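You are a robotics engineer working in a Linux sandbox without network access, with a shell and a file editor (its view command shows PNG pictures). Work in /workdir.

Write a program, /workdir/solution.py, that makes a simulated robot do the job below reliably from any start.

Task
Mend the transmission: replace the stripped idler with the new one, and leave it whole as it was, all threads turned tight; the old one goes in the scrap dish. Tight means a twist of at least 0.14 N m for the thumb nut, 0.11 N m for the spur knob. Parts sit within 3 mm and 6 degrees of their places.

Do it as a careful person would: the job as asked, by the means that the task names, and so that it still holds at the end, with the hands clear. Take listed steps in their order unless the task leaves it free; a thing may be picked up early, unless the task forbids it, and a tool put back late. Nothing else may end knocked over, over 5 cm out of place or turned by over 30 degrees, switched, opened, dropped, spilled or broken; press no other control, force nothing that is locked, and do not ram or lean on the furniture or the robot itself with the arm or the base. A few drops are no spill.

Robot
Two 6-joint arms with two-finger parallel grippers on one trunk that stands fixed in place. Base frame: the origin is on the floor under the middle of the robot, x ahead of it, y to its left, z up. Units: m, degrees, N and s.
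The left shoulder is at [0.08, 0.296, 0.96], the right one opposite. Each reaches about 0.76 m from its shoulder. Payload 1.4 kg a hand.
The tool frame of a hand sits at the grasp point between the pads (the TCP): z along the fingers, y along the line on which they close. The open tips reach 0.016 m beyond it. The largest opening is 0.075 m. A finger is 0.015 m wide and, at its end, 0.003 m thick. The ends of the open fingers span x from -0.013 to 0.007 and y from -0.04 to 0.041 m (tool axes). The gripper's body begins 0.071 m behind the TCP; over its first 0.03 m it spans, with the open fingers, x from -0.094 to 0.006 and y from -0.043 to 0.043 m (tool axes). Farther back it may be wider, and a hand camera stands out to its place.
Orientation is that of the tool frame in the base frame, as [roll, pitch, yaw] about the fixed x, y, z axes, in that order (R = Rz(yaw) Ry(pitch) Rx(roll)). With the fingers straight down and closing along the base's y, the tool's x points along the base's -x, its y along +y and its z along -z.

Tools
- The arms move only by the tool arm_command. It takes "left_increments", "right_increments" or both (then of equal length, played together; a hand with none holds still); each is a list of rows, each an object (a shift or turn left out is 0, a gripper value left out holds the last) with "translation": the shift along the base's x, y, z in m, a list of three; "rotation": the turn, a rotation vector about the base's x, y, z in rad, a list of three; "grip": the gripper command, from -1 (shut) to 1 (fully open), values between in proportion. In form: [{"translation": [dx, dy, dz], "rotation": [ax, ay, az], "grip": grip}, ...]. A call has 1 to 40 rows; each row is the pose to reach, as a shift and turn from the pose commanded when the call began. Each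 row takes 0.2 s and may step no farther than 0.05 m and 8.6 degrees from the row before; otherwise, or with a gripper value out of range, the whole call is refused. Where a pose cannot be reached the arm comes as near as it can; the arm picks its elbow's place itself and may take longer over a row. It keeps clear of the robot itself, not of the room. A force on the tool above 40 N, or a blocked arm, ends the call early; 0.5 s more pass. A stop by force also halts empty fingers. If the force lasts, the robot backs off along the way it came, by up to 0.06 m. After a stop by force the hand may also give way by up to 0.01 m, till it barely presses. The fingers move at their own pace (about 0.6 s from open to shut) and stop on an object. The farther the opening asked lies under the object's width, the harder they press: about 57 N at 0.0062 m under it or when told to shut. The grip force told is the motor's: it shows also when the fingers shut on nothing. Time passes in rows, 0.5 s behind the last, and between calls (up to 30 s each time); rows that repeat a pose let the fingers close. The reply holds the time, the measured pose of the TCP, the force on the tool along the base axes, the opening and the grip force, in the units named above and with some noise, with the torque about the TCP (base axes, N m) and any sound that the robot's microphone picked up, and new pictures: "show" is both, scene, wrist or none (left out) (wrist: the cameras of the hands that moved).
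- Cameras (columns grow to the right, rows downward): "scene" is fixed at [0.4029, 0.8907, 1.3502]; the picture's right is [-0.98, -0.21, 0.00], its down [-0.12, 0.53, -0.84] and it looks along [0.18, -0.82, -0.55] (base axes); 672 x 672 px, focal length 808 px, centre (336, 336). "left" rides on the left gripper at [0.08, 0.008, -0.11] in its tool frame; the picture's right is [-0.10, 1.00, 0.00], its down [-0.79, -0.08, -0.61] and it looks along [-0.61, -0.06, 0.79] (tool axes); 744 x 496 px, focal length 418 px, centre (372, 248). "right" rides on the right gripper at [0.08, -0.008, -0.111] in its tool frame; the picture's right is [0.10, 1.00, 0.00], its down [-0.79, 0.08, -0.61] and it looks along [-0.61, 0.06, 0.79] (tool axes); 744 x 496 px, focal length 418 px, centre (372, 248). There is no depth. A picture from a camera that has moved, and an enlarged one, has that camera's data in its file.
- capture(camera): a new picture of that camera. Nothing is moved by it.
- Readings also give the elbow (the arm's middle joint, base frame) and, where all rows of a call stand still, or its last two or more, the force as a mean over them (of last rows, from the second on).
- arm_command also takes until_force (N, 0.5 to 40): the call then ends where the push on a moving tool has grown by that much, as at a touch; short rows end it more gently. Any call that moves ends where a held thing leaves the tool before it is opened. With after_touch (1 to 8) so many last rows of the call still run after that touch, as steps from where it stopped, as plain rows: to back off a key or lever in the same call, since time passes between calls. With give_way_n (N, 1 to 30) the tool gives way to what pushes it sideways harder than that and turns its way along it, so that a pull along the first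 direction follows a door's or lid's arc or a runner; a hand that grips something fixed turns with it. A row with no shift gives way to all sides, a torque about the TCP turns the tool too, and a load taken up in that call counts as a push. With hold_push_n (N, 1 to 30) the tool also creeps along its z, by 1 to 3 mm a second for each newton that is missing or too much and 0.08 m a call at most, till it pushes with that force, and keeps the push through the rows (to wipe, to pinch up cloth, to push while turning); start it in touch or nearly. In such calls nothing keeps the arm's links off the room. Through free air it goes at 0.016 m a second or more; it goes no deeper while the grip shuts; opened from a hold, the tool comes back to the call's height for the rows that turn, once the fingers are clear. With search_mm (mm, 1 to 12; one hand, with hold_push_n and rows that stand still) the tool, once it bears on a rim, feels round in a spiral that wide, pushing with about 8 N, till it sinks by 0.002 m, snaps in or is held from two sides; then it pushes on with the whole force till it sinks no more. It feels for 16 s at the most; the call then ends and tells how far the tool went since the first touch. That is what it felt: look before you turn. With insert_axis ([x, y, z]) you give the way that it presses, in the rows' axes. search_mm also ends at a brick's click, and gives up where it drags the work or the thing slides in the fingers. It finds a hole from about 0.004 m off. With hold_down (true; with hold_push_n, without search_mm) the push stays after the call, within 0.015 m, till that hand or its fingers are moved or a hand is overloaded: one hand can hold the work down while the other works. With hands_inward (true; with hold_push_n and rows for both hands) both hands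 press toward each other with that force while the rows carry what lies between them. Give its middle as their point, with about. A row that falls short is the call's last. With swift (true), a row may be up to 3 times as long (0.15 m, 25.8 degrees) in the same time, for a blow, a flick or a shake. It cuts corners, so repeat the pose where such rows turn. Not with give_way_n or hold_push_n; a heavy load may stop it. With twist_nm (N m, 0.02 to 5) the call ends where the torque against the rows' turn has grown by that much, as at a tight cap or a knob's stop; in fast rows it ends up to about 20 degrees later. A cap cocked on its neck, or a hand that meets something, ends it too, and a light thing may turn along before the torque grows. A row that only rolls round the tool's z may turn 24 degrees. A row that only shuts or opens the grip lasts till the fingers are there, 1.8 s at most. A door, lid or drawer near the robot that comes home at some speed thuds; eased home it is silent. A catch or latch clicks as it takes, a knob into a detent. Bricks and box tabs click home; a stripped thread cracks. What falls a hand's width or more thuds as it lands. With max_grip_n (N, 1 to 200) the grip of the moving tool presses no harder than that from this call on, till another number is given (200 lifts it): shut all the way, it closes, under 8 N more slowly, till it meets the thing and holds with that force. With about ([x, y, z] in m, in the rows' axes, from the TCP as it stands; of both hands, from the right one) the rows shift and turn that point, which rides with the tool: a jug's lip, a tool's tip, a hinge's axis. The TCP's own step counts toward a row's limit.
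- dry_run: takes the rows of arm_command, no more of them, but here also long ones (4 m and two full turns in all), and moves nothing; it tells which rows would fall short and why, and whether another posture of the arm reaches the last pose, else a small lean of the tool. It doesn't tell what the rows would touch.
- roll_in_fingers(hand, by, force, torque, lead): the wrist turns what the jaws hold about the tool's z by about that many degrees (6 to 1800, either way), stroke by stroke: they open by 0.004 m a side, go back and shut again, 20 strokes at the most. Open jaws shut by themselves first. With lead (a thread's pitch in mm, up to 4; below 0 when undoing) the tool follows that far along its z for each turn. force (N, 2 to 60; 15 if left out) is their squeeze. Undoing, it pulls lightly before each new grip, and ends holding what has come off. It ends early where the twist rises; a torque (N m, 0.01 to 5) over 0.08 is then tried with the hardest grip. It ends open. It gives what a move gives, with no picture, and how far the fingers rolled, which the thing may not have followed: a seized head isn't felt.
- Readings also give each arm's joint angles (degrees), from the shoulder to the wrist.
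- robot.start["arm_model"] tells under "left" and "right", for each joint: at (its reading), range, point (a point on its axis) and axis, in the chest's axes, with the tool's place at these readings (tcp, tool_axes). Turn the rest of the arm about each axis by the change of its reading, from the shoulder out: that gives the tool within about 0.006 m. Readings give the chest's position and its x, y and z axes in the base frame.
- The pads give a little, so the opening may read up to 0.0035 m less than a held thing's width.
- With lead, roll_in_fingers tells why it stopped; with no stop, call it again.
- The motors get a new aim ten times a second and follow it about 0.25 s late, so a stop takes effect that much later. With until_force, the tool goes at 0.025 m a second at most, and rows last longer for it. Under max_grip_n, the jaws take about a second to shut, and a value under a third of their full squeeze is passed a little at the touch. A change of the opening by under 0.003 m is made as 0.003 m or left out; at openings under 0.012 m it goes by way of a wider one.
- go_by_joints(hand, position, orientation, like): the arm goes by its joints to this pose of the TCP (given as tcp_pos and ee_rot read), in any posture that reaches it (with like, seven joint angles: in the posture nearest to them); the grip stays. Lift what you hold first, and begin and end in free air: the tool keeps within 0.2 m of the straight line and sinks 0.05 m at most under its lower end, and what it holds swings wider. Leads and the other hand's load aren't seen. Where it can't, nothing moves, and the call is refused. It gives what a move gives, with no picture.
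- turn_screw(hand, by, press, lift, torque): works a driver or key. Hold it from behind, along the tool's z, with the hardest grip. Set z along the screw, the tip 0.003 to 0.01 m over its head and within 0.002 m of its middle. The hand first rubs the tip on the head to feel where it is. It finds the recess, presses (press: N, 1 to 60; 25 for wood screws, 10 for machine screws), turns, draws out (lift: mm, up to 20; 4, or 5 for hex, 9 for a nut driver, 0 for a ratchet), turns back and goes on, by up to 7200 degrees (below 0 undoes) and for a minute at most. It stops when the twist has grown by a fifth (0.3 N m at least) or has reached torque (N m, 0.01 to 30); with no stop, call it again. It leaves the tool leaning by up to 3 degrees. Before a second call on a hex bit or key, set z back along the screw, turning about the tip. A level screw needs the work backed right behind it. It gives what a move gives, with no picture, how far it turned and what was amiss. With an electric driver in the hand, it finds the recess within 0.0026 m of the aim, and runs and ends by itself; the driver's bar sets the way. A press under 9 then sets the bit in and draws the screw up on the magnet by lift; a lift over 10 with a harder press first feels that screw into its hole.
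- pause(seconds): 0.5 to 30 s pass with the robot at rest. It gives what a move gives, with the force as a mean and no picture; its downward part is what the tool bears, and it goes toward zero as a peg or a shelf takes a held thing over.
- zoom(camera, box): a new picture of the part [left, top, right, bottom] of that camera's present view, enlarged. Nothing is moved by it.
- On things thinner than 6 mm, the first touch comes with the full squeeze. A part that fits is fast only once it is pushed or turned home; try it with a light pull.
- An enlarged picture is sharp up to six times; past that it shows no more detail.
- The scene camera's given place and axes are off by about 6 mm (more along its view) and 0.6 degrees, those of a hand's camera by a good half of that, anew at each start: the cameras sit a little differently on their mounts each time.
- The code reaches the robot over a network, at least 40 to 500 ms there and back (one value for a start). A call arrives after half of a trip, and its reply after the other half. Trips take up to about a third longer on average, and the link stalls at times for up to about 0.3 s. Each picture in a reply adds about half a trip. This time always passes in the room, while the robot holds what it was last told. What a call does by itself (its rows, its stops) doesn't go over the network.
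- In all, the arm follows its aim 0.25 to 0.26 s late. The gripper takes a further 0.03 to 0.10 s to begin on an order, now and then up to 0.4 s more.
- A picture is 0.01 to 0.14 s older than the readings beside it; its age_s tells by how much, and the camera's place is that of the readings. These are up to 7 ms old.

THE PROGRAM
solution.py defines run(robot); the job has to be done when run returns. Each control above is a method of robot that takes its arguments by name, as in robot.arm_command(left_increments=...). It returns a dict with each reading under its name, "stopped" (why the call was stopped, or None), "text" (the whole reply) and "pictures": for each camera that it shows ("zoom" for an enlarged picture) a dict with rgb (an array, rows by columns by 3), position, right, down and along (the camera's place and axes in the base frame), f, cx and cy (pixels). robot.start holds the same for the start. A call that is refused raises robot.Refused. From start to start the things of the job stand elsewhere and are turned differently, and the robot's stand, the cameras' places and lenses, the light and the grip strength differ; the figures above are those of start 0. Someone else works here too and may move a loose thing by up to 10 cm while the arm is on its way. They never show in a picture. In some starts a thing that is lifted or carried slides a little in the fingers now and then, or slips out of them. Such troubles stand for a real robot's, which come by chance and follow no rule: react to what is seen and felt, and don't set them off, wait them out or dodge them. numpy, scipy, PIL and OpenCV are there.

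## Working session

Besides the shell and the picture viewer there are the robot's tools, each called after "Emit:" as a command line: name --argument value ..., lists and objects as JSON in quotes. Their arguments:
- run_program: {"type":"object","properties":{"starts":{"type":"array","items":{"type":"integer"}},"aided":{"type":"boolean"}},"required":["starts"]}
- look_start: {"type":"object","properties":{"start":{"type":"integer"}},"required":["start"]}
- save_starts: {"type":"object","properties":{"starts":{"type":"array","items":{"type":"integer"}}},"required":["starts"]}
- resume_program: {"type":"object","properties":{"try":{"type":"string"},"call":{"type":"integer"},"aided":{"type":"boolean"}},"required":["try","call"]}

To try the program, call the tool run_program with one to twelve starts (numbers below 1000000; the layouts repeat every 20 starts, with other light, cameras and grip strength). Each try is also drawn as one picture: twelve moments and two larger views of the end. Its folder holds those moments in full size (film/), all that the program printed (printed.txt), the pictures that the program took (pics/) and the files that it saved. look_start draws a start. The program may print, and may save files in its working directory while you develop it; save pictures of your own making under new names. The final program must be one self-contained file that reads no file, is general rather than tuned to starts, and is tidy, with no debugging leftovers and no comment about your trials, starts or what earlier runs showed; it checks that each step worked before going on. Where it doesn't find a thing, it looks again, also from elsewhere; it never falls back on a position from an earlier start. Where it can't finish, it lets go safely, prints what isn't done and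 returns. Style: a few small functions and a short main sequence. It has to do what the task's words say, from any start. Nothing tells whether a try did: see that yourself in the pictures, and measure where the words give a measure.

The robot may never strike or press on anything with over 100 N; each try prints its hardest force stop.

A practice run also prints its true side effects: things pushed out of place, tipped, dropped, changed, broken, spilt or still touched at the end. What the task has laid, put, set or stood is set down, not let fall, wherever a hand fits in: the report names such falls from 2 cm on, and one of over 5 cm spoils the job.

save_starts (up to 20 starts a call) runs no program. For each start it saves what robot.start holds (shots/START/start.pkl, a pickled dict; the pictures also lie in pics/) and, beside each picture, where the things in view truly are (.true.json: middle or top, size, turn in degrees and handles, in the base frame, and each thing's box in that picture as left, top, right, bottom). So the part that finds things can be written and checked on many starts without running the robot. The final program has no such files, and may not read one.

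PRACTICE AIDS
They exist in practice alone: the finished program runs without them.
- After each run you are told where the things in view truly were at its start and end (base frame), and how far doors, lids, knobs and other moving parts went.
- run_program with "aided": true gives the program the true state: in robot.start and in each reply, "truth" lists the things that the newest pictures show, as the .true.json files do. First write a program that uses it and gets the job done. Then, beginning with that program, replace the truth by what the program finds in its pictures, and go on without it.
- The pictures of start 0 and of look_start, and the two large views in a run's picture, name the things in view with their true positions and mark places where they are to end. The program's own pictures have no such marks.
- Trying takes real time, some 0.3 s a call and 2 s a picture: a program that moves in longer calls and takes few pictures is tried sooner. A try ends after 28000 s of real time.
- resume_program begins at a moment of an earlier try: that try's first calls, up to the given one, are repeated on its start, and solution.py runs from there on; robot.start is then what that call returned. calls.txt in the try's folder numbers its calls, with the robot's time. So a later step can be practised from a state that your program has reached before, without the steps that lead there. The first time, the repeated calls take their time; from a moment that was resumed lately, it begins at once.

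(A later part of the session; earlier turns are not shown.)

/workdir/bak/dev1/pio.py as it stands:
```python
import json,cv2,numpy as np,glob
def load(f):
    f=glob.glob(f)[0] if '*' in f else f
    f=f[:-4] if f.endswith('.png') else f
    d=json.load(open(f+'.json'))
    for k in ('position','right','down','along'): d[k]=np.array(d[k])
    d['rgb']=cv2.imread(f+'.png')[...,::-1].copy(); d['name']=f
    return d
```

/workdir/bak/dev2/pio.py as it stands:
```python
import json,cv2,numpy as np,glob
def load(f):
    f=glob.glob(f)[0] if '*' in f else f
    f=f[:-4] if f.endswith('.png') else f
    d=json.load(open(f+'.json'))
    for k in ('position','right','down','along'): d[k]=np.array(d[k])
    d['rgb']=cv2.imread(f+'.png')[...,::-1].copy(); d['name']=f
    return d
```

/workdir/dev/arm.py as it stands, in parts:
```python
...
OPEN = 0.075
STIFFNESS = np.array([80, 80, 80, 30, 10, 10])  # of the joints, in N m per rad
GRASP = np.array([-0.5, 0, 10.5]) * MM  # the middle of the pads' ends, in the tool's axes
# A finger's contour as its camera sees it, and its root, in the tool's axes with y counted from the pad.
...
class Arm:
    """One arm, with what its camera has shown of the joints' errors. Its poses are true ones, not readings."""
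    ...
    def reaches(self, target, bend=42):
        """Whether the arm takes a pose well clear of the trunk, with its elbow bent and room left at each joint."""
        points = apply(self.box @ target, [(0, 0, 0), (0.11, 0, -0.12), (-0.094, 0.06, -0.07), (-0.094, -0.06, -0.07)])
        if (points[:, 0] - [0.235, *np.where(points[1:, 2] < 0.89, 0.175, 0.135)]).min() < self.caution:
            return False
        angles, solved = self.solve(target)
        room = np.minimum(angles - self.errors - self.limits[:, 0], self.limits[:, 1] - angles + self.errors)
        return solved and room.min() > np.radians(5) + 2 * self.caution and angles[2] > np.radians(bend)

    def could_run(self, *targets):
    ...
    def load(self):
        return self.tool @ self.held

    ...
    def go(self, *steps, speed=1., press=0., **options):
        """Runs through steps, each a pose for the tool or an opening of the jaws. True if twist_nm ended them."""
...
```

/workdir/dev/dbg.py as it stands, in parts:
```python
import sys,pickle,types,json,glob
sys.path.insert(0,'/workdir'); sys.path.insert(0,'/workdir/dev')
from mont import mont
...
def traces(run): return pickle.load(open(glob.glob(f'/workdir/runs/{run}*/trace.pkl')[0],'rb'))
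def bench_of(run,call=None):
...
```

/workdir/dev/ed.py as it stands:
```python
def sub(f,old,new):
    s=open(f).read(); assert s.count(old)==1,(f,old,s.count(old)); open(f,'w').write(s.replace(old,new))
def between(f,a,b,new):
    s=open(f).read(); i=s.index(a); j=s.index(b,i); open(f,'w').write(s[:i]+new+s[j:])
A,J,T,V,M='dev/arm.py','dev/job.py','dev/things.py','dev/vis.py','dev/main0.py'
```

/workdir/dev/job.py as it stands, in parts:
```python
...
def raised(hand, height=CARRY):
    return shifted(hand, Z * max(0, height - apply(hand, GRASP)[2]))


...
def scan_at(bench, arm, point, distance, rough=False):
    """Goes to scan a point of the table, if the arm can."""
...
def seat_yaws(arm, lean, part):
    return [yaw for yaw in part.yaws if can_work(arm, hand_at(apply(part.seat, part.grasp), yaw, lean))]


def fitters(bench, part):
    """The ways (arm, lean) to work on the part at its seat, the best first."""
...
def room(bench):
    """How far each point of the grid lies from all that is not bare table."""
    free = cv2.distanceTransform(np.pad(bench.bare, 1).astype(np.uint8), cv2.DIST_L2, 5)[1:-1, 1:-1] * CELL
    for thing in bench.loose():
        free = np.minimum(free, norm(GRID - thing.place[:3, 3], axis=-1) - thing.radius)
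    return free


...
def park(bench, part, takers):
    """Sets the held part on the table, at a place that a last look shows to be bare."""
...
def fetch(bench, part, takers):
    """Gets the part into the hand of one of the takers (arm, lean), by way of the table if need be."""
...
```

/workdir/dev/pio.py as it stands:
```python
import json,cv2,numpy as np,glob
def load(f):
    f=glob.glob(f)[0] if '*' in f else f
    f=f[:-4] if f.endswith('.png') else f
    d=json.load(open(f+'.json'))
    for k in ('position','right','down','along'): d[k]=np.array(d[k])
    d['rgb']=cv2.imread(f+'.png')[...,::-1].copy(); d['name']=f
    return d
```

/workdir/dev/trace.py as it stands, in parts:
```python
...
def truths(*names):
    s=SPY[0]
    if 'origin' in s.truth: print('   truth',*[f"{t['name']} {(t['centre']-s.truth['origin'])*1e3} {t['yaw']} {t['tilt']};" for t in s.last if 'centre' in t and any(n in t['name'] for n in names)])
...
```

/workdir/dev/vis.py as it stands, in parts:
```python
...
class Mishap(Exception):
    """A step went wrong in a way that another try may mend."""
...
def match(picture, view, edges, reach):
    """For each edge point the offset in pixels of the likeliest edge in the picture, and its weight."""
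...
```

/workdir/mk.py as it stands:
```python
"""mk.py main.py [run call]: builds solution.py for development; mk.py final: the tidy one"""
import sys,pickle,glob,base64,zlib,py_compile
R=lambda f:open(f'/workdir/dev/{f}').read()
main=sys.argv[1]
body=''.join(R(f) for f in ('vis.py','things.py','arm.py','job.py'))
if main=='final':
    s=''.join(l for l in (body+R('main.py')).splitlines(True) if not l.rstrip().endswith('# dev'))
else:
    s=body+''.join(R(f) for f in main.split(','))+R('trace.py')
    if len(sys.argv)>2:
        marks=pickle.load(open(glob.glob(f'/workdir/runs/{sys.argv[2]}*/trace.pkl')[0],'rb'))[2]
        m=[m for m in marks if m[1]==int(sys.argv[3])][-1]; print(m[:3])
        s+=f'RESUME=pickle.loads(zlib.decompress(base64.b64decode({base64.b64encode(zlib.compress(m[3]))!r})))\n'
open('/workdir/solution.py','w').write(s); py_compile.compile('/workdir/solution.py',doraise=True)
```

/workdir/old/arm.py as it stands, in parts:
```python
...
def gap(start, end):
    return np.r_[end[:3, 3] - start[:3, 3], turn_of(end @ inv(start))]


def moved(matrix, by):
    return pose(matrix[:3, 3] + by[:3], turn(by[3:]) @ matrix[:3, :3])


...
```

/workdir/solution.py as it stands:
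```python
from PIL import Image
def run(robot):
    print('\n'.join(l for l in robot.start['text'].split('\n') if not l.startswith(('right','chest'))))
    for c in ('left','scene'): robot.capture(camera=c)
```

```bash
cd /workdir; cat > /tmp/e.py <<'E'
import sys; sys.path.insert(0,'/workdir/dev')
from ed import *
sub(A,"""        return solved and room.min() > np.radians(5) + 2 * self.caution and angles[2] > np.radians(bend)
""","""        return solved and (room - ROOM).min() > 2 * self.caution and angles[2] > np.radians(bend)
""")
sub(A,"""GRASP = np.array""","""ROOM = np.radians([5, 5, 5, 5, 11, 5])  # to be left to the ends of the joints
GRASP = np.array""")
E
python3 /tmp/e.py; cat > dev/h8.py <<'E'
import sys; sys.path.insert(0,'/workdir/dev')
import dbg
from dbg import *
seen=set()
for r in sorted(glob.glob('/workdir/runs/02[89]_*')):
    name=r.split('/')[-1]; k=int(name.split('start')[1])%20
    if k in seen: continue
    seen.add(k)
    TR,log,marks=traces(name)
    b=bench_of(name,[m for m in marks if m[0]=='step 4'][0][1])
    out=[]
    for m in (5,11):
        dbg.ROOM[4]=np.radians(m)
        out.append([(f[0][1],len(seat_yaws(b.left,f[0][1],p)),len(f)) for p in b.parts[:6] for f in [fitters(b,p)]])
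    print(k,b.left.box[:2,3].round(2),'same' if out[0]==out[1] else out, min(o['left_joint angles'][4] for n,_,_,o in log if 'left_joint angles' in o),min(o['right_joint angles'][4] for n,_,_,o in log if 'left_joint angles' in o))
E
python3 dev/h8.py
```

```text
11 [0.57 0.15] same -33.9 22.2
14 [0.51 0.19] same 3.3 -12.3
16 [0.49 0.2 ] same -4.0 36.7
17 [0.4  0.15] same -3.7 53.5
18 [0.46 0.2 ] same -1.1 58.7
19 [0.35 0.16] same -4.0 59.5
0 [0.57 0.19] same 13.7 38.4
1 [0.43 0.11] same 2.7 37.9
2 [0.52 0.11] same 8.0 18.7
3 [0.52 0.2 ] same 2.4 36.4
7 [0.35 0.15] same -4.8 59.6
12 [0.39 0.21] same -6.4 55.7
4 [0.39 0.1 ] same -3.8 8.5
5 [0.45 0.25] same -4.1 5.0
6 [0.41 0.1 ] same -0.9 16.2
8 [0.42 0.2 ] same 0.9 53.8
9 [0.41 0.2 ] same -3.6 56.4
10 [0.51 0.06] same -27.2 11.9
13 [0.52 0.07] same -8.7 11.8
```

```bash
cd /workdir; cp bak/dev3/arm.py dev/arm.py; cat > dev/drop.py <<'E'


# ---- dev: lets carried things fall on purpose, to practise the recovery
import random
DROP=dict(p=0.3,n=0,most=4,rng=None,armed=None,part=None)
_go=Arm.go
def _dropping_go(self,*steps,speed=1.,press=0.,**options):
    d=DROP; part=self.part
    if d['rng'] is None: d['rng']=random.Random(int(abs(self.robot.start['left_tcp_pos'][0])*1e6+self.f*1e3)+NCALL[0]+SALT)
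    rng=d['rng']
    if part is not d['part']:
        d['part']=part; d['armed']=rng.uniform(0.02,0.25) if part and rng.random()<d['p'] and d['n']<d['most'] else None
    if part and not part.fitted and d['armed'] is not None and not press and not options and all(np.ndim(s) for s in steps):
        last=self.aim
        for i,s in enumerate(steps):
            way=gap(last,s); L=norm(way[:3])
            if L>d['armed']:
                at=moved(last,way*d['armed']/L); d['armed']=None; d['n']+=1
                _go(self,*steps[:i],at,speed=speed)
                say('DROP',part.name,self.load[:3,3]*1e3)
                self.part=None
                _go(self,part.width+0.006,moved(at,way*min(0.01/L,1)),self.aim,SHUT,SHUT)
                self.part=part
                self.robot.capture(camera='scene'); truths(part.name[-3:])
                raise Mishap('dropped on purpose')
            d['armed']-=L; last=s
    return _go(self,*steps,speed=speed,press=press,**options)
Arm.go=_dropping_go
SALT=0
E
cat > dev/x10.py <<'E'


# ---- dev: only takes things off and drops each, to see how they land
DROP.update(p=1,most=99)
def plan(bench):
    knob, spur, left_nut, right_nut, cover, old, new = bench.parts
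    def one(bench,part):
        try:
            fetch(bench,part,fitters(bench,part)); park(bench,part,fitters(bench,part))
        except Mishap as m:
            print(m); arm=bench.active; arm.part=None; arm.go(OPEN); arm.go(raised(arm.aim))
            scan_at(bench,arm,(-0.04,0.03,0),0.3); print('LANDED',part.name); truths(part.name[-3:]); part.fitted=False; part.place=None
    return [('find the gearbox', find_gearbox), ('look over the table', survey),*((p.name,one,p) for p in (knob,spur,left_nut,right_nut,cover,old))]
E
echo
```

```text
(no output)
```

```bash
cd /workdir; rm dev/x10.py; sed -i 's/DROP=dict(p=0.3,n=0,most=4/DROP=dict(p=0.5,n=0,most=8/' dev/drop.py; cat > dev/x11.py <<'E'


def attempt(bench, step, *things, tries=3, _attempt=attempt):
    return _attempt(bench, step, *things, tries=tries)
E
python3 mk.py main.py,drop.py,x11.py
```

```text
(no output)
```

Emit:
run_program --starts '[60,61,62,63,64,65,66,67,68,69,70,71]' --aided true

```text
start 60: the program ran to its end; ended at 884 s after 459 calls; force stops 0; side effects: none; picture: runs/036_start60/film.png
truly, at the start (base frame, m): idler middle [0.559, 0.036, 0.749], turned 127.0 degrees; transmission cover middle [0.56, 0.202, 0.775], turned -90.0 degrees; spur gear middle [0.56, 0.232, 0.796], turned -90.0 degrees; thumb nut middle [0.56, 0.272, 0.793], turned -90.0 degrees; thumb nut middle [0.56, 0.132, 0.793], turned -90.0 degrees; spur knob middle [0.56, 0.232, 0.81], turned -90.0 degrees; gear scrap top [0.528, -0.086, 0.744], turned -138.0 degrees; scrap dish middle [0.528, -0.086, 0.752], turned -138.0 degrees
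truly, at the end (base frame, m): top gear middle [0.56, 0.232, 0.78], turned -91.0 degrees; output gear middle [0.56, 0.173, 0.771], turned -90.0 degrees; idler middle [0.559, 0.036, 0.749], turned 127.0 degrees; transmission cover middle [0.496, 0.222, 0.761], turned -91.0 degrees; spur gear middle [0.454, 0.194, 0.747], turned -46.0 degrees; thumb nut middle [0.441, 0.297, 0.747], turned -15.0 degrees; thumb nut middle [0.41, 0.253, 0.747], turned -16.0 degrees; spur knob middle [0.45, 0.251, 0.747], turned -13.0 degrees; stripped idler middle [0.56, 0.209, 0.771], turned -90.0 degrees; gear scrap top [0.528, -0.086, 0.744], turned -138.0 degrees
[53] MISHAP the new idler was not found | l t81 pads [-331.   147.3  184.5] lag [-1.2 -0.9  0. ] 0.3 F [-0.7 -
[142] MISHAP dropped on purpose | l t297 pads [-104.3   49.1   51. ] lag [-0.9 -0.8 -3. ] -0.0 F [ 0.5 -0.7 -1
[410] MISHAP dropped on purpose | l t838 pads [-12.6  24.  102.7] lag [-0.3  0.5 -2.3] 0.1 F [-2.  -0.8 -0.6] 
[428] MISHAP the fingers missed the cover | l t851 pads [-1.  -0.7 40.3] lag [-0.7  0.6  0.8] 0.1 F [-3.1  0.5
[453] MISHAP the cover could not be picked up | l t878 pads [-141.7   23.2  172.7] lag [-2.3  0.1 -0.9] 0.0 F 
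FAILED at step 8

start 61: the program ran to its end; ended at 893 s after 451 calls; force stops 0; side effects: none; picture: runs/036_start61/film.png
truly, at the start (base frame, m): idler middle [0.286, 0.04, 0.749], turned -134.0 degrees; transmission cover middle [0.41, 0.102, 0.775], turned -90.0 degrees; spur gear middle [0.41, 0.132, 0.796], turned -90.0 degrees; thumb nut middle [0.41, 0.172, 0.793], turned -90.0 degrees; thumb nut middle [0.41, 0.032, 0.793], turned -90.0 degrees; spur knob middle [0.41, 0.132, 0.81], turned -90.0 degrees; gear scrap top [0.442, -0.207, 0.744], turned -76.0 degrees; scrap dish middle [0.442, -0.207, 0.752], turned -76.0 degrees; leaflet middle [0.712, 0.115, 0.873], turned -74.0 degrees
truly, at the end (base frame, m): top gear middle [0.41, 0.132, 0.78], turned -90.0 degrees; output gear middle [0.41, 0.073, 0.771], turned -90.0 degrees; idler middle [0.312, 0.066, 0.749], turned -147.0 degrees; transmission cover middle [0.381, 0.318, 0.75], turned 0.0 degrees; spur gear middle [0.306, 0.212, 0.747], turned -44.0 degrees; thumb nut middle [0.261, 0.138, 0.747], turned -60.0 degrees; thumb nut middle [0.307, 0.092, 0.747], turned -32.0 degrees; spur knob middle [0.306, 0.152, 0.747], turned -165.0 degrees; stripped idler middle [0.446, -0.208, 0.753], turned -54.0 degrees; gear scrap top [0.442, -0.207, 0.744], turned -76.0 degrees; scrap dish middle [0.442, -0.207, 0.752], turned -76.0 degrees
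ISHAP dropped on purpose | l t250 pads [-95.7 103.1 106.1] lag [-0.8  0.   1.1] 0.2 F [-0.5 -0.5 -1. ] 
[198] MISHAP dropped on purpose | l t463 pads [ 0.7 70.2 95.5] lag [0.7 0.2 0.4] 0.1 F [ 1.2 -0.5  0.3] Tz -0.
[363] MISHAP dropped on purpose | r t789 pads [ -43.  -203.2  104.5] lag [ 0.4 -0.9 -0.4] 0.0 F [2.6 1.3 0.6] 
[409] text: heard: thud
[410] MISHAP dropped on purpose | l t847 pads [-88.  -40.  102.7] lag [-0.8  1.8 -2.3] 0.0 F [ 1.3 -0.3 -0.3] 
[426] MISHAP dropped on purpose | l t864 pads [-90.  -40.8  58.4] lag [ 0.8 -1.1  2.8] 0.0 F [1.4 0.2 1.4] Tz 
[445] MISHAP dropped on purpose | l t885 pads [-94.  -39.1  82.5] lag [ 1.3 -2.7  4.7] -0.0 F [0.5 0.5 0.8] Tz
FAILED at step 10

start 62: the program ran to its end; ended at 758 s after 412 calls; force stops 0; side effects: none; picture: runs/036_start62/film.png
truly, at the start (base frame, m): idler middle [0.333, -0.038, 0.749], turned -23.0 degrees; transmission cover middle [0.51, 0.102, 0.775], turned -90.0 degrees; spur gear middle [0.51, 0.132, 0.796], turned -90.0 degrees; thumb nut middle [0.51, 0.172, 0.793], turned -90.0 degrees; thumb nut middle [0.51, 0.032, 0.793], turned -90.0 degrees; spur knob middle [0.51, 0.132, 0.81], turned -90.0 degrees; gear scrap top [0.525, -0.21, 0.744], turned -91.0 degrees; scrap dish middle [0.525, -0.21, 0.752], turned -91.0 degrees
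truly, at the end (base frame, m): top gear middle [0.51, 0.132, 0.78], turned -90.0 degrees; output gear middle [0.51, 0.073, 0.771], turned -90.0 degrees; idler middle [0.333, -0.038, 0.749], turned -23.0 degrees; transmission cover middle [0.43, 0.228, 0.755], turned -9.0 degrees; spur gear middle [0.405, 0.088, 0.747], turned -45.0 degrees; thumb nut middle [0.422, 0.191, 0.747], turned -15.0 degrees; thumb nut middle [0.359, 0.135, 0.747], turned -120.0 degrees; spur knob middle [0.407, 0.152, 0.747], turned -150.0 degrees; stripped idler middle [0.51, 0.109, 0.771], turned -90.0 degrees; gear scrap top [0.525, -0.21, 0.744], turned -91.0 degrees; scrap dish middle [0.525, -0.21, 0.752], turned -91.0 degrees
[97] MISHAP dropped on purpose | l t214 pads [-105.8   49.2   32.1] lag [-2.5 -0.4 -3. ] -0.1 F [-0.4  0.4 -0.
[113] MISHAP dropped on purpose | l t230 pads [-112.5   51.    37.6] lag [ 2.  -1.5  2.5] -0.1 F [0.2 0.5 1.1]
[237] MISHAP dropped on purpose | l t470 pads [-89.2  95.   14.1] lag [-0.2  0.2 -0.8] -0.0 F [-1.   0.   0.3]
[362] MISHAP dropped on purpose | l t711 pads [-70.8 144.1 105.9] lag [-1.8  1.4  0.9] 0.3 F [-0.6  0.4  0.5] 
[385] MISHAP the cover could not be picked up | l t733 pads [-157.2  133.9  174.6] lag [ 0.2  0.2 -0.9] -0.1 F
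[406] MISHAP the cover could not be picked up | l t753 pads [-157.6  133.9  174.8] lag [-0.2  0.2 -0.7] -0.3 F
FAILED at step 8

start 63: the program ran to its end; ended at 527 s after 264 calls; force stops 0; side effects: none; picture: runs/036_start63/film.png
truly, at the start (base frame, m): idler middle [0.337, 0.302, 0.749], turned -113.0 degrees; transmission cover middle [0.51, 0.202, 0.775], turned -90.0 degrees; spur gear middle [0.51, 0.232, 0.796], turned -90.0 degrees; thumb nut middle [0.51, 0.272, 0.793], turned -90.0 degrees; thumb nut middle [0.51, 0.132, 0.793], turned -90.0 degrees; spur knob middle [0.51, 0.232, 0.81], turned -90.0 degrees; gear scrap top [0.498, -0.032, 0.744], turned 52.0 degrees; scrap dish middle [0.498, -0.032, 0.752], turned 52.0 degrees
truly, at the end (base frame, m): top gear middle [0.51, 0.232, 0.78], turned -93.0 degrees; idler middle [0.337, 0.302, 0.749], turned -113.0 degrees; transmission cover middle [0.51, 0.202, 0.775], turned -90.0 degrees; thumb nut middle [0.394, 0.284, 0.75], turned 15.0 degrees; thumb nut middle [0.51, 0.132, 0.793], turned -90.0 degrees; spur knob middle [0.406, 0.253, 0.747], turned 0.0 degrees; gear scrap top [0.498, -0.032, 0.744], turned 52.0 degrees
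[204] MISHAP dropped on purpose | l t457 pads [-118.3   95.1   27.3] lag [1.6 0.1 3.2] -0.1 F [0.4 0.1 1.2] Tz
[222] MISHAP dropped on purpose | l t476 pads [-121.2   95.6   56.2] lag [-1.4  0.6 -1.7] 0.1 F [ 0.5  0.1 -1.
[258] MISHAP the left thumb nut was not found | r t521 pads [ -13.4 -493.6  170.9] lag [-0.9  1.2 -1. ] 0.0 F 
FAILED at step 6

start 64: the program ran to its end; ended at 873 s after 411 calls; force stops 0; side effects: none; picture: runs/036_start64/film.png
truly, at the start (base frame, m): idler middle [0.442, -0.056, 0.749], turned 21.0 degrees; transmission cover middle [0.41, 0.102, 0.775], turned -90.0 degrees; spur gear middle [0.41, 0.132, 0.796], turned -90.0 degrees; thumb nut middle [0.41, 0.172, 0.793], turned -90.0 degrees; thumb nut middle [0.41, 0.032, 0.793], turned -90.0 degrees; spur knob middle [0.41, 0.132, 0.81], turned -90.0 degrees; gear scrap top [0.579, -0.105, 0.744], turned -120.0 degrees; scrap dish middle [0.579, -0.105, 0.752], turned -120.0 degrees; leaflet middle [0.68, 0.212, 0.873], turned -84.0 degrees
truly, at the end (base frame, m): 
[118] MISHAP dropped on purpose | l t274 pads [-104.7  109.6   82.3] lag [-1.   1.  -2.7] -0.2 F [-0.5 -0.2 -0
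[295] text: heard: thud
[296] MISHAP dropped on purpose | l t709 pads [-66.8 -32.  105.5] lag [0.3 0.2 0.5] -0.1 F [-1.3  0.7 -0.4] Tz
[316] MISHAP? not made out in hand right thumb nut
[340] MISHAP dropped on purpose | l t764 pads [-13.3  98.1 104.5] lag [-0.8  0.7 -0.5] 0.1 F [-0.4  0.3  0. ] 
[372] MISHAP the cover was not found | r t812 pads [ 104.9 -403.3  173.2] lag [-3.2  1.5  1.3] 0.0 F [-2.6  0.
[405] MISHAP the cover was not found | r t866 pads [ 113.  -409.7  172.6] lag [ 2.9 -3.1  0.6] 0.3 F [-3.3  0.
FAILED at step 8

start 65: the program ran to its end; ended at 336 s after 169 calls; force stops 0; side effects: none; picture: runs/036_start65/film.png
truly, at the start (base frame, m): idler middle [0.53, 0.12, 0.749], turned -153.0 degrees; transmission cover middle [0.46, 0.252, 0.775], turned -90.0 degrees; spur gear middle [0.46, 0.282, 0.796], turned -90.0 degrees; thumb nut middle [0.46, 0.322, 0.793], turned -90.0 degrees; thumb nut middle [0.46, 0.182, 0.793], turned -90.0 degrees; spur knob middle [0.46, 0.282, 0.81], turned -90.0 degrees; gear scrap top [0.54, -0.082, 0.744], turned -63.0 degrees; scrap dish middle [0.54, -0.082, 0.752], turned -63.0 degrees; leaflet middle [0.718, 0.314, 0.873], turned -81.0 degrees
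truly, at the end (base frame, m): top gear middle [0.46, 0.282, 0.78], turned -90.0 degrees; idler middle [0.53, 0.12, 0.749], turned -153.0 degrees; transmission cover middle [0.46, 0.252, 0.775], turned -90.0 degrees; spur gear middle [0.348, 0.344, 0.747], turned -20.0 degrees; thumb nut middle [0.46, 0.322, 0.793], turned -90.0 degrees; thumb nut middle [0.46, 0.182, 0.793], turned -90.0 degrees; spur knob middle [0.358, 0.302, 0.747], turned 0.0 degrees; gear scrap top [0.54, -0.082, 0.744], turned -63.0 degrees
[97] MISHAP dropped on purpose | l t244 pads [-104.8   50.    10.9] lag [-1.7 -0.1 -1.8] 0.1 F [-0.2  0.6 -0.1
[125] MISHAP dropped on purpose | l t280 pads [ 0.9 30.9 81. ] lag [1.3 1.4 2.5] 0.2 F [ 0.7 -0.3  0.7] Tz 0.0
[141] text: heard: thud
[142] MISHAP dropped on purpose | l t302 pads [-82.6  -2.  105.5] lag [ 0.1 -0.1  0.5] 0.1 F [ 0.  -0.9 -0.1] 
[163] MISHAP dropped on purpose | l t329 pads [-111.3   95.6  104. ] lag [-1.3  0.  -0.9] 0.3 F [-1.  -0.7 -0.
FAILED at step 5

start 66: the program ran to its end; ended at 858 s after 380 calls; force stops 0; side effects: none; picture: runs/036_start66/film.png
truly, at the start (base frame, m): idler middle [0.305, -0.043, 0.749], turned -52.0 degrees; transmission cover middle [0.41, 0.102, 0.775], turned -90.0 degrees; spur gear middle [0.41, 0.132, 0.796], turned -90.0 degrees; thumb nut middle [0.41, 0.172, 0.793], turned -90.0 degrees; thumb nut middle [0.41, 0.032, 0.793], turned -90.0 degrees; spur knob middle [0.41, 0.132, 0.81], turned -90.0 degrees; gear scrap top [0.469, -0.237, 0.744], turned -57.0 degrees; leaflet middle [0.615, 0.226, 0.873], turned -88.0 degrees; scrap dish middle [0.469, -0.237, 0.752], turned -57.0 degrees
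truly, at the end (base frame, m): top gear middle [0.41, 0.132, 0.78], turned -90.0 degrees; idler middle [0.305, -0.043, 0.749], turned -52.0 degrees; transmission cover middle [0.41, 0.102, 0.775], turned -90.0 degrees; spur gear middle [0.303, 0.089, 0.747], turned -60.0 degrees; thumb nut middle [0.321, 0.197, 0.747], turned -16.0 degrees; thumb nut middle [0.337, 0.117, 0.75], turned -123.0 degrees; spur knob middle [0.306, 0.152, 0.747], turned -34.0 degrees; gear scrap top [0.469, -0.237, 0.744], turned -57.0 degrees; scrap dish middle [0.469, -0.237, 0.752], turned -57.0 degrees; leaflet middle [0.615, 0.226, 0.873], turned -88.0 degrees
[304] MISHAP dropped on purpose | l t732 pads [-152.7   37.8   90.2] lag [-2.7  2.8 -2.1] -0.1 F [ 0.3  0.6 -1
[339] MISHAP the right thumb nut was not found | r t789 pads [  82.1 -409.8  171.7] lag [-1.1  0.5  1.2] 0.2 F
[374] MISHAP the right thumb nut was not found | r t850 pads [  92.2 -405.   172.4] lag [ 1.5 -0.8  1.9] -0.0 
FAILED at step 7

start 67: the program ran to its end; ended at 294 s after 133 calls; force stops 0; side effects: none; picture: runs/036_start67/film.png
truly, at the start (base frame, m): idler middle [0.324, -0.003, 0.749], turned 34.0 degrees; transmission cover middle [0.36, 0.152, 0.775], turned -90.0 degrees; spur gear middle [0.36, 0.182, 0.796], turned -90.0 degrees; thumb nut middle [0.36, 0.222, 0.793], turned -90.0 degrees; thumb nut middle [0.36, 0.082, 0.793], turned -90.0 degrees; spur knob middle [0.36, 0.182, 0.81], turned -90.0 degrees; gear scrap top [0.462, -0.045, 0.744], turned -99.0 degrees; scrap dish middle [0.462, -0.045, 0.752], turned -99.0 degrees; leaflet middle [0.639, 0.171, 0.873], turned -87.0 degrees
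truly, at the end (base frame, m): idler middle [0.324, -0.003, 0.749], turned 34.0 degrees; transmission cover middle [0.36, 0.152, 0.775], turned -90.0 degrees; spur gear middle [0.36, 0.182, 0.796], turned -90.0 degrees; thumb nut middle [0.36, 0.222, 0.793], turned -90.0 degrees; thumb nut middle [0.36, 0.082, 0.793], turned -90.0 degrees; spur knob middle [0.229, 0.219, 0.752], turned -114.0 degrees; gear scrap top [0.462, -0.045, 0.744], turned -99.0 degrees
[88] text: heard: thud
[89] MISHAP dropped on purpose | l t238 pads [-106.3   51.4   98.6] lag [-1.4  1.5 -1.3] 0.0 F [-1.2  0.4 -1.3
[112] MISHAP dropped on purpose | l t265 pads [-112.3   58.8   48.8] lag [ 0.2 -0.  -0. ] 0.0 F [0.  0.6 0.4] 
[127] MISHAP dropped on purpose | l t285 pads [-114.6   62.    87.5] lag [-0.5  0.8  1.5] 0.2 F [ 0.3 -0.3  1.
FAILED at step 4

start 68: the program ran to its end; ended at 888 s after 424 calls; force stops 0; side effects: none; picture: runs/036_start68/film.png
truly, at the start (base frame, m): idler middle [0.283, 0.011, 0.749], turned 175.0 degrees; transmission cover middle [0.41, 0.202, 0.775], turned -90.0 degrees; spur gear middle [0.41, 0.232, 0.796], turned -90.0 degrees; thumb nut middle [0.41, 0.272, 0.793], turned -90.0 degrees; thumb nut middle [0.41, 0.132, 0.793], turned -90.0 degrees; spur knob middle [0.41, 0.232, 0.81], turned -90.0 degrees; gear scrap top [0.4, 0.007, 0.744], turned -24.0 degrees; scrap dish middle [0.4, 0.007, 0.752], turned -24.0 degrees; leaflet middle [0.627, 0.219, 0.873], turned -85.0 degrees
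truly, at the end (base frame, m): top gear middle [0.41, 0.232, 0.78], turned -90.0 degrees; output gear middle [0.41, 0.173, 0.771], turned -90.0 degrees; idler middle [0.289, 0.228, 0.749], turned 68.0 degrees; transmission cover middle [0.412, 0.447, 0.75], turned 16.0 degrees; spur gear middle [0.304, 0.186, 0.747], turned -60.0 degrees; thumb nut middle [0.323, 0.297, 0.747], turned -3.0 degrees; thumb nut middle [0.262, 0.237, 0.747], turned -60.0 degrees; spur knob middle [0.307, 0.253, 0.747], turned -165.0 degrees; stripped idler middle [0.404, 0.005, 0.753], turned -34.0 degrees; gear scrap top [0.401, 0.006, 0.744], turned -24.0 degrees; leaflet middle [0.627, 0.219, 0.873], turned -85.0 degrees
[195] MISHAP dropped on purpose | l t476 pads [-93.2  95.3  28.2] lag [-4.   0.2 -2.6] 0.1 F [-0.1 -0.7 -1. ] 
[289] MISHAP dropped on purpose | l t711 pads [-153.1   35.1   91.1] lag [-3.3  0.6 -0.6] -0.0 F [ 0.2  1.  -2
[379] MISHAP dropped on purpose | l t831 pads [-54.9 -78.  105.7] lag [-1.   0.7  0.7] 0.1 F [ 0.   0.2 -0.2] 
[400] MISHAP dropped on purpose | l t859 pads [-15.1  -4.3 102.8] lag [-0.2  1.  -2.2] -0.0 F [3.1 0.7 0.5] Tz
[418] MISHAP the fingers missed the new idler | l t878 pads [-0.2  6.7 38.5] lag [-0.1 -1.4  2.9] -0.1 F [1.4 
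FAILED at step 10

start 69: the program ran to its end; ended at 291 s after 154 calls; force stops 0; side effects: spur knob on the floor; picture: runs/036_start69/film.png
truly, at the start (base frame, m): idler middle [0.394, 0.073, 0.749], turned -170.0 degrees; transmission cover middle [0.41, 0.202, 0.775], turned -90.0 degrees; spur gear middle [0.41, 0.232, 0.796], turned -90.0 degrees; thumb nut middle [0.41, 0.272, 0.793], turned -90.0 degrees; thumb nut middle [0.41, 0.132, 0.793], turned -90.0 degrees; spur knob middle [0.41, 0.232, 0.81], turned -90.0 degrees; gear scrap top [0.357, -0.076, 0.744], turned 175.0 degrees; scrap dish middle [0.357, -0.076, 0.752], turned 175.0 degrees; leaflet middle [0.653, 0.194, 0.873], turned -89.0 degrees
truly, at the end (base frame, m): top gear middle [0.41, 0.232, 0.78], turned -90.0 degrees; idler middle [0.394, 0.073, 0.749], turned -170.0 degrees; transmission cover middle [0.41, 0.202, 0.775], turned -90.0 degrees; spur gear middle [0.41, 0.232, 0.796], turned -90.0 degrees; thumb nut middle [0.41, 0.272, 0.793], turned -90.0 degrees; thumb nut middle [0.41, 0.132, 0.793], turned -90.0 degrees; gear scrap top [0.357, -0.076, 0.744], turned 175.0 degrees; scrap dish middle [0.357, -0.076, 0.752], turned 175.0 degrees
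[96] text: heard: thud, thud
[97] MISHAP dropped on purpose | l t228 pads [-12.9  32.6 105.9] lag [ 1.1 -0.1  0.9] 0.1 F [ 0.3 -0.6  0.6] T
[114] MISHAP the fingers missed the spur knob | l t242 pads [-0.5 29.8 74.5] lag [0.6 0.2 0.9] 0.1 F [ 2.3 -0.
[148] MISHAP the spur knob was not found | r t286 pads [  95.  -495.9  169.3] lag [-1.5  1.4 -0.4] 0.3 F [-1.8
FAILED at step 4

start 70: the program ran to its end; ended at 302 s after 165 calls; force stops 0; side effects: none; picture: runs/036_start70/film.png
truly, at the start (base frame, m): idler middle [0.545, -0.096, 0.749], turned -59.0 degrees; transmission cover middle [0.51, 0.052, 0.775], turned -90.0 degrees; spur gear middle [0.51, 0.082, 0.796], turned -90.0 degrees; thumb nut middle [0.51, 0.122, 0.793], turned -90.0 degrees; spur knob middle [0.51, 0.082, 0.81], turned -90.0 degrees; gear scrap top [0.534, -0.265, 0.744], turned -66.0 degrees; scrap dish middle [0.534, -0.265, 0.752], turned -66.0 degrees
truly, at the end (base frame, m): top gear middle [0.51, 0.082, 0.78], turned -90.0 degrees; idler middle [0.545, -0.096, 0.749], turned -59.0 degrees; transmission cover middle [0.51, 0.052, 0.775], turned -90.0 degrees; spur gear middle [0.511, 0.082, 0.796], turned -90.0 degrees; thumb nut middle [0.51, 0.122, 0.793], turned -90.0 degrees; thumb nut middle [0.51, -0.018, 0.793], turned -90.0 degrees; spur knob middle [0.454, 0.088, 0.75], turned -67.0 degrees; gear scrap top [0.534, -0.265, 0.744], turned -66.0 degrees; scrap dish middle [0.534, -0.265, 0.752], turned -66.0 degrees
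[108] MISHAP dropped on purpose | l t236 pads [-23.5  35.  108.9] lag [1.3 0.1 3.9] -0.2 F [-1.   0.   0.7] Tz
[125] MISHAP the fingers missed the spur knob | l t252 pads [-0.4 30.1 72.1] lag [-0.8 -1.4 -0.1] 0.0 F [ 0.2 
[159] MISHAP the spur knob was not found | r t296 pads [-249.3 -395.5  178.6] lag [ 2.   0.6 -0.1] -0.3 F [ 2.
FAILED at step 4

start 71: the program ran to its end; ended at 339 s after 186 calls; force stops 0; side effects: none; picture: runs/036_start71/film.png
truly, at the start (base frame, m): idler middle [0.611, -0.004, 0.749], turned -132.0 degrees; transmission cover middle [0.56, 0.152, 0.775], turned -90.0 degrees; spur gear middle [0.56, 0.182, 0.796], turned -90.0 degrees; thumb nut middle [0.56, 0.222, 0.793], turned -90.0 degrees; thumb nut middle [0.56, 0.082, 0.793], turned -90.0 degrees; spur knob middle [0.56, 0.182, 0.81], turned -90.0 degrees; gear scrap top [0.502, -0.125, 0.744], turned -103.0 degrees; scrap dish middle [0.502, -0.125, 0.752], turned -103.0 degrees
truly, at the end (base frame, m): idler middle [0.611, -0.004, 0.749], turned -132.0 degrees; transmission cover middle [0.56, 0.152, 0.775], turned -90.0 degrees; spur gear middle [0.56, 0.182, 0.796], turned -90.0 degrees; thumb nut middle [0.56, 0.222, 0.793], turned -90.0 degrees; thumb nut middle [0.56, 0.082, 0.793], turned -90.0 degrees; spur knob middle [0.462, 0.214, 0.752], turned -22.0 degrees; gear scrap top [0.502, -0.125, 0.744], turned -103.0 degrees; scrap dish middle [0.502, -0.125, 0.752], turned -103.0 degrees
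[105] text: heard: thud
[106] MISHAP dropped on purpose | l t241 pads [-99.7  49.1 105.3] lag [-0.9  0.3  0.2] -0.3 F [-1.2  0.3 -0.3]
[142] MISHAP the spur knob was not found | r t286 pads [-321.8 -432.5  182. ] lag [ 1.2 -0.2  0.2] 0.2 F [-0.9
[180] MISHAP the spur knob was not found | r t334 pads [-313.9 -467.8  181.8] lag [1.9 1.1 0. ] -0.3 F [-1.2  
FAILED at step 4
```

```bash
cd /workdir; cat > dev/h9.py <<'E'
"""RUN: where the things dropped on purpose landed"""
import sys,re,glob
import numpy as np
for f in sorted(glob.glob(f'/workdir/runs/{sys.argv[1]}*/log.txt')):
    L=open(f).read().split('\n')
    for i,l in enumerate(L):
        m=re.match(r'\[(\d+)\] DROP ([a-z ]+) \[([^\]]*)\]',l)
        if not m: continue
        at=np.array(m[3].split(),float); key={'new idler':'idler','cover':'transmission cover'}.get(m[2],'thumb nut' if 'nut' in m[2] else m[2])
        c=[]
        for t in [t for t in L[i+1:i+8] if 'truth' in t]:
            c+=[(np.array(a.split(),float),y,ti) for n,a,y,ti in re.findall(r' ?([a-z ]+) \[([^\]]*)\] (\S+) (\S+);',t.replace('truth','')) if n.strip()==key]
        c=min(c,key=lambda c:np.linalg.norm(c[0][:2]-at[:2])) if c else None
        print(f.split('/')[-2][4:],m[1],m[2],at.round(),'->',c and (c[0],c[2]))
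E
python3 dev/h9.py 036; grep -n "not found" -B12 runs/036_start60/log.txt | head -30 | cut -c1-150
```

```text
start60 140 spur knob [-106.   48.   47.] -> (array([-109.,   51.,    7.]), '0')
start60 408 cover [-10.  22.  90.] -> (array([-64.,  20.,  21.]), '14')
start61 109 spur gear [-97. 102.  90.] -> (array([-97., 101.,   7.]), '0')
start61 196 left thumb nut [-0. 71. 82.] -> (array([ 0., 70., 59.]), '0')
start61 361 stripped idler [ -44. -204.   86.] -> (array([ -44., -206.,    9.]), '0')
start61 408 new idler [-90. -39.  84.] -> (array([-91., -41.,   9.]), '0')
start61 424 new idler [-94. -36.  35.] -> (array([-95., -38.,   9.]), '0')
start61 443 new idler [-96. -34.  60.] -> (array([-98., -36.,   9.]), '0')
start62 95 spur knob [-106.   48.   30.] -> (array([-114.,   51.,    7.]), '0')
start62 111 spur knob [-116.   52.   22.] -> (array([-117.,   52.,    7.]), '0')
start62 235 left thumb nut [-89.  95.   6.] -> (array([-89.,  95.,   8.]), '0')
start62 360 cover [-73. 142.  89.] -> (array([-80., 126.,  15.]), '5')
start63 202 left thumb nut [-117.   96.   16.] -> (array([-116.,   94.,    7.]), '0')
start63 220 left thumb nut [-119.   95.   49.] -> (array([-116.,   82.,   10.]), '90')
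start64 116 spur gear [-104.  111.   72.] -> (array([-104.,  110.,    7.]), '0')
start64 294 right thumb nut [-67. -31.  91.] -> (array([-91.,  -1.,   7.]), '180')
start64 338 cover [-14.  96.  90.] -> (array([ 0.,  0., 35.]), '0')
start65 95 spur knob [-104.   50.    6.] -> (array([-104.,   51.,    7.]), '0')
start65 123 spur gear [-2. 31. 61.] -> (array([ 0., 30., 56.]), '0')
start65 140 spur gear [-84.  -2.  89.] -> (array([-75.,  10.,   7.]), '0')
start65 161 spur gear [-114.   93.   90.] -> (array([-112.,   92.,    7.]), '0')
start66 302 right thumb nut [-149.   36.   82.] -> (array([-73.,  15.,  10.]), '90')
start67 87 spur knob [-105.   51.   92.] -> (array([-107.,   56.,    7.]), '0')
start67 110 spur knob [-113.   60.   38.] -> (array([-113.,   59.,    7.]), '0')
start67 125 spur knob [-117.   62.   76.] -> (array([-131.,   67.,   12.]), '90')
start68 193 left thumb nut [-91.  96.  22.] -> (array([-92.,  96.,   7.]), '0')
start68 287 right thumb nut [-151.   36.   82.] -> (array([-152.,   36.,    7.]), '0')
start68 377 new idler [-56. -77.  88.] -> (array([-133.,  -78.,    9.]), '0')
start68 398 new idler [-18.  -1.  88.] -> (array([-121.,   26.,    9.]), '0')
start69 95 spur knob [-16.  32.  95.] -> (array([-973.,  874., -728.]), '90')
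start70 106 spur knob [-25.  39.  94.] -> (array([-56.,  36.,  10.]), '152')
start71 104 spur knob [-101.   50.   92.] -> (array([-98.,  62.,  12.]), '90')
18-[32] #14 n28 f418 share 0.12 d [2.2 0.9 3.2] [0.  0.  0.1]
19-[32] #15 n3 f418 share 0.00 d [-0.  0.  0.] [-0.  0. -0.]
20-[32] #16 n3 f418 share 0.10 d [2.4 0.4 4.5] [-0.  -0.1 -0. ]
21-[34] #17 n28 f418 share 0.12 d [-0.5 -1.9 -0.8] [-0.2 -0.1  0.1]
22-[34] #18 n3 f418 share 0.34 d [-1.5  3.1 -1.6] [ 0.1 -0.   0. ]
23-[36] #19 n28 f418 share 0.16 d [3.5 1.7 5.9] [ 0.2 -0.  -0.2]
24-[36] #20 n3 f418 share 0.00 d [-0.  0.  0.] [-0. -0. -0.]
25-[42] #21 n3 f418 share 0.00 d [ 0. -0. -0.] [ 0. -0. -0.]
26-[44] #22 n3 f418 share 0.22 d [1.9 1.9 6.6] [-0. -0. -0.]
27-[47] #23 n28 f418 share 0.95 d [-3.1  0.4 -1.5] [ 0.2  0.  -0. ]
28-[49] #24 n28 f418 share 0.94 d [-1.  -0.1 -0.6] [ 0.1  0.2 -0.2]
29-[53] #25 n28 f418 share 0.92 d [0.  0.9 1.1] [-0.1 -0.2  0.1]
30:Trouble: the new idler was not found
31:[53] MISHAP the new idler was not found | l t81 pads [-331.   147.3  184.5] lag [-1.2 -0.9  0. ] 0.3 F [-0.7 -1.2 -0.7] Tz 0.02 w 75.0 sq 0.1
```

```bash
cd /workdir; sed -n 1,45p runs/036_start60/log.txt | cut -c1-110; python3 dev/dbg.py 036_start60 9 10 11 14 17 19
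```

```text
[0] == step 0
[3] #0 n28 f418 share 0.38 d [-8.3 -3.2 -9.1] [-0.7 -0.4  0.6]
[7] #1 n28 f418 share 0.27 d [-1.2 -8.4 -1.4] [-0.1  0.5  0.3]
[11] #2 n28 f418 share 0.96 d [ 12.  -12.4  -9.5] [2.4 1.3 0.9]
[11] == step 1
[13] #3 n28 f418 share 0.94 d [ 7.6 -8.6  3.2] [0.  0.3 0.4]
[15] #4 n28 f418 share 0.93 d [ 0.8 -3.3 -0.3] [ 0.   0.1 -0.2]
[17] #5 n28 f418 share 0.91 d [ 1.4 -1.  -0. ] [ 0.   0.3 -0. ]
[19] #6 n28 f418 share 0.83 d [ 1.9  1.7 -0.2] [0.1 0.4 0.1]
[22] #7 n28 f418 share 0.24 d [-6.6 25.6 20.2] [-0.7  0.2  2.1]
[24] #8 n28 f418 share 0.14 d [-0.1 -3.   2. ] [-0.5  1.2 -0.3]
[26] #9 n28 f418 share 0.54 d [-29.7  29.4  44.3] [2.3 1.4 3.9]
[26] == step 2
[28] #10 n28 f418 share 0.20 d [1.2 3.3 2.9] [-0.  -0.  -0.2]
[28] #11 n3 f418 share 0.22 d [-5.6 -1.  -3.5] [ 0. -0.  0.]
[30] #12 n28 f418 share 0.20 d [ 2.9 -0.3  3.1] [-0.2 -0.1  0.2]
[30] #13 n3 f418 share 0.00 d [ 0.  0. -0.] [-0.  0. -0.]
[32] #14 n28 f418 share 0.12 d [2.2 0.9 3.2] [0.  0.  0.1]
[32] #15 n3 f418 share 0.00 d [-0.  0.  0.] [-0.  0. -0.]
[32] #16 n3 f418 share 0.10 d [2.4 0.4 4.5] [-0.  -0.1 -0. ]
[34] #17 n28 f418 share 0.12 d [-0.5 -1.9 -0.8] [-0.2 -0.1  0.1]
[34] #18 n3 f418 share 0.34 d [-1.5  3.1 -1.6] [ 0.1 -0.   0. ]
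[36] #19 n28 f418 share 0.16 d [3.5 1.7 5.9] [ 0.2 -0.  -0.2]
[36] #20 n3 f418 share 0.00 d [-0.  0.  0.] [-0. -0. -0.]
[42] #21 n3 f418 share 0.00 d [ 0. -0. -0.] [ 0. -0. -0.]
[44] #22 n3 f418 share 0.22 d [1.9 1.9 6.6] [-0. -0. -0.]
[47] #23 n28 f418 share 0.95 d [-3.1  0.4 -1.5] [ 0.2  0.  -0. ]
[49] #24 n28 f418 share 0.94 d [-1.  -0.1 -0.6] [ 0.1  0.2 -0.2]
[53] #25 n28 f418 share 0.92 d [0.  0.9 1.1] [-0.1 -0.2  0.1]
Trouble: the new idler was not found
[53] MISHAP the new idler was not found | l t81 pads [-331.   147.3  184.5] lag [-1.2 -0.9  0. ] 0.3 F [-0.7 -
   truth idler [  -1. -166.    9.] 127.0 0; transmission cover [ 0.  0. 35.] -90.0 0; spur gear [ 0. 30. 56.] 
[60] #26 n28 f418 share 0.92 d [ 1.  -8.1  0.2] [-0.5 -0.1 -0.2]
[60] #27 n3 f418 share 0.29 d [-6.6 -2.7 -2.2] [ 0. -0.  0.]
[60] #28 n3 f418 share 0.73 d [ 2.8 -1.1  3.3] [ 0. -0. -0.]
[61] #29 n32 f2501 share 0.91 d [ 2.7 -1.3 -2.9] [-0.1  0.5  0.2]
[61] found new idler [  -1.3 -165.4    0. ] -0.0 err [-0.3  0.6  0.5] yaw 127.0 tilt 0
[61] == step 3
[63] #30 n28 f418 share 0.92 d [-1.3 -0.3 -1.2] [-0.1  0.1  0. ]
[63] #31 n1 f418 share 0.52 d [14.5  0.1  1.7] [0.5 0.7 1.6]
[65] #32 n1 f418 share 0.90 d [10.9 -5.8  0.2] [1.3 2.3 4.9]
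[65] found scrap dish [ -25.6 -292.1    0. ] -49.1 err [ 6.4 -4.1  0.5] yaw -138.0 tilt 0
[65] == step 4
[65] take hold spur knob 20 [-75, -60, -45, -30, -15, 0, 15, 30, 45]
[67] #33 n28 f418 share 0.83 d [-1.2  3.8 -2.4] [0.2 0.3 0.2]
```

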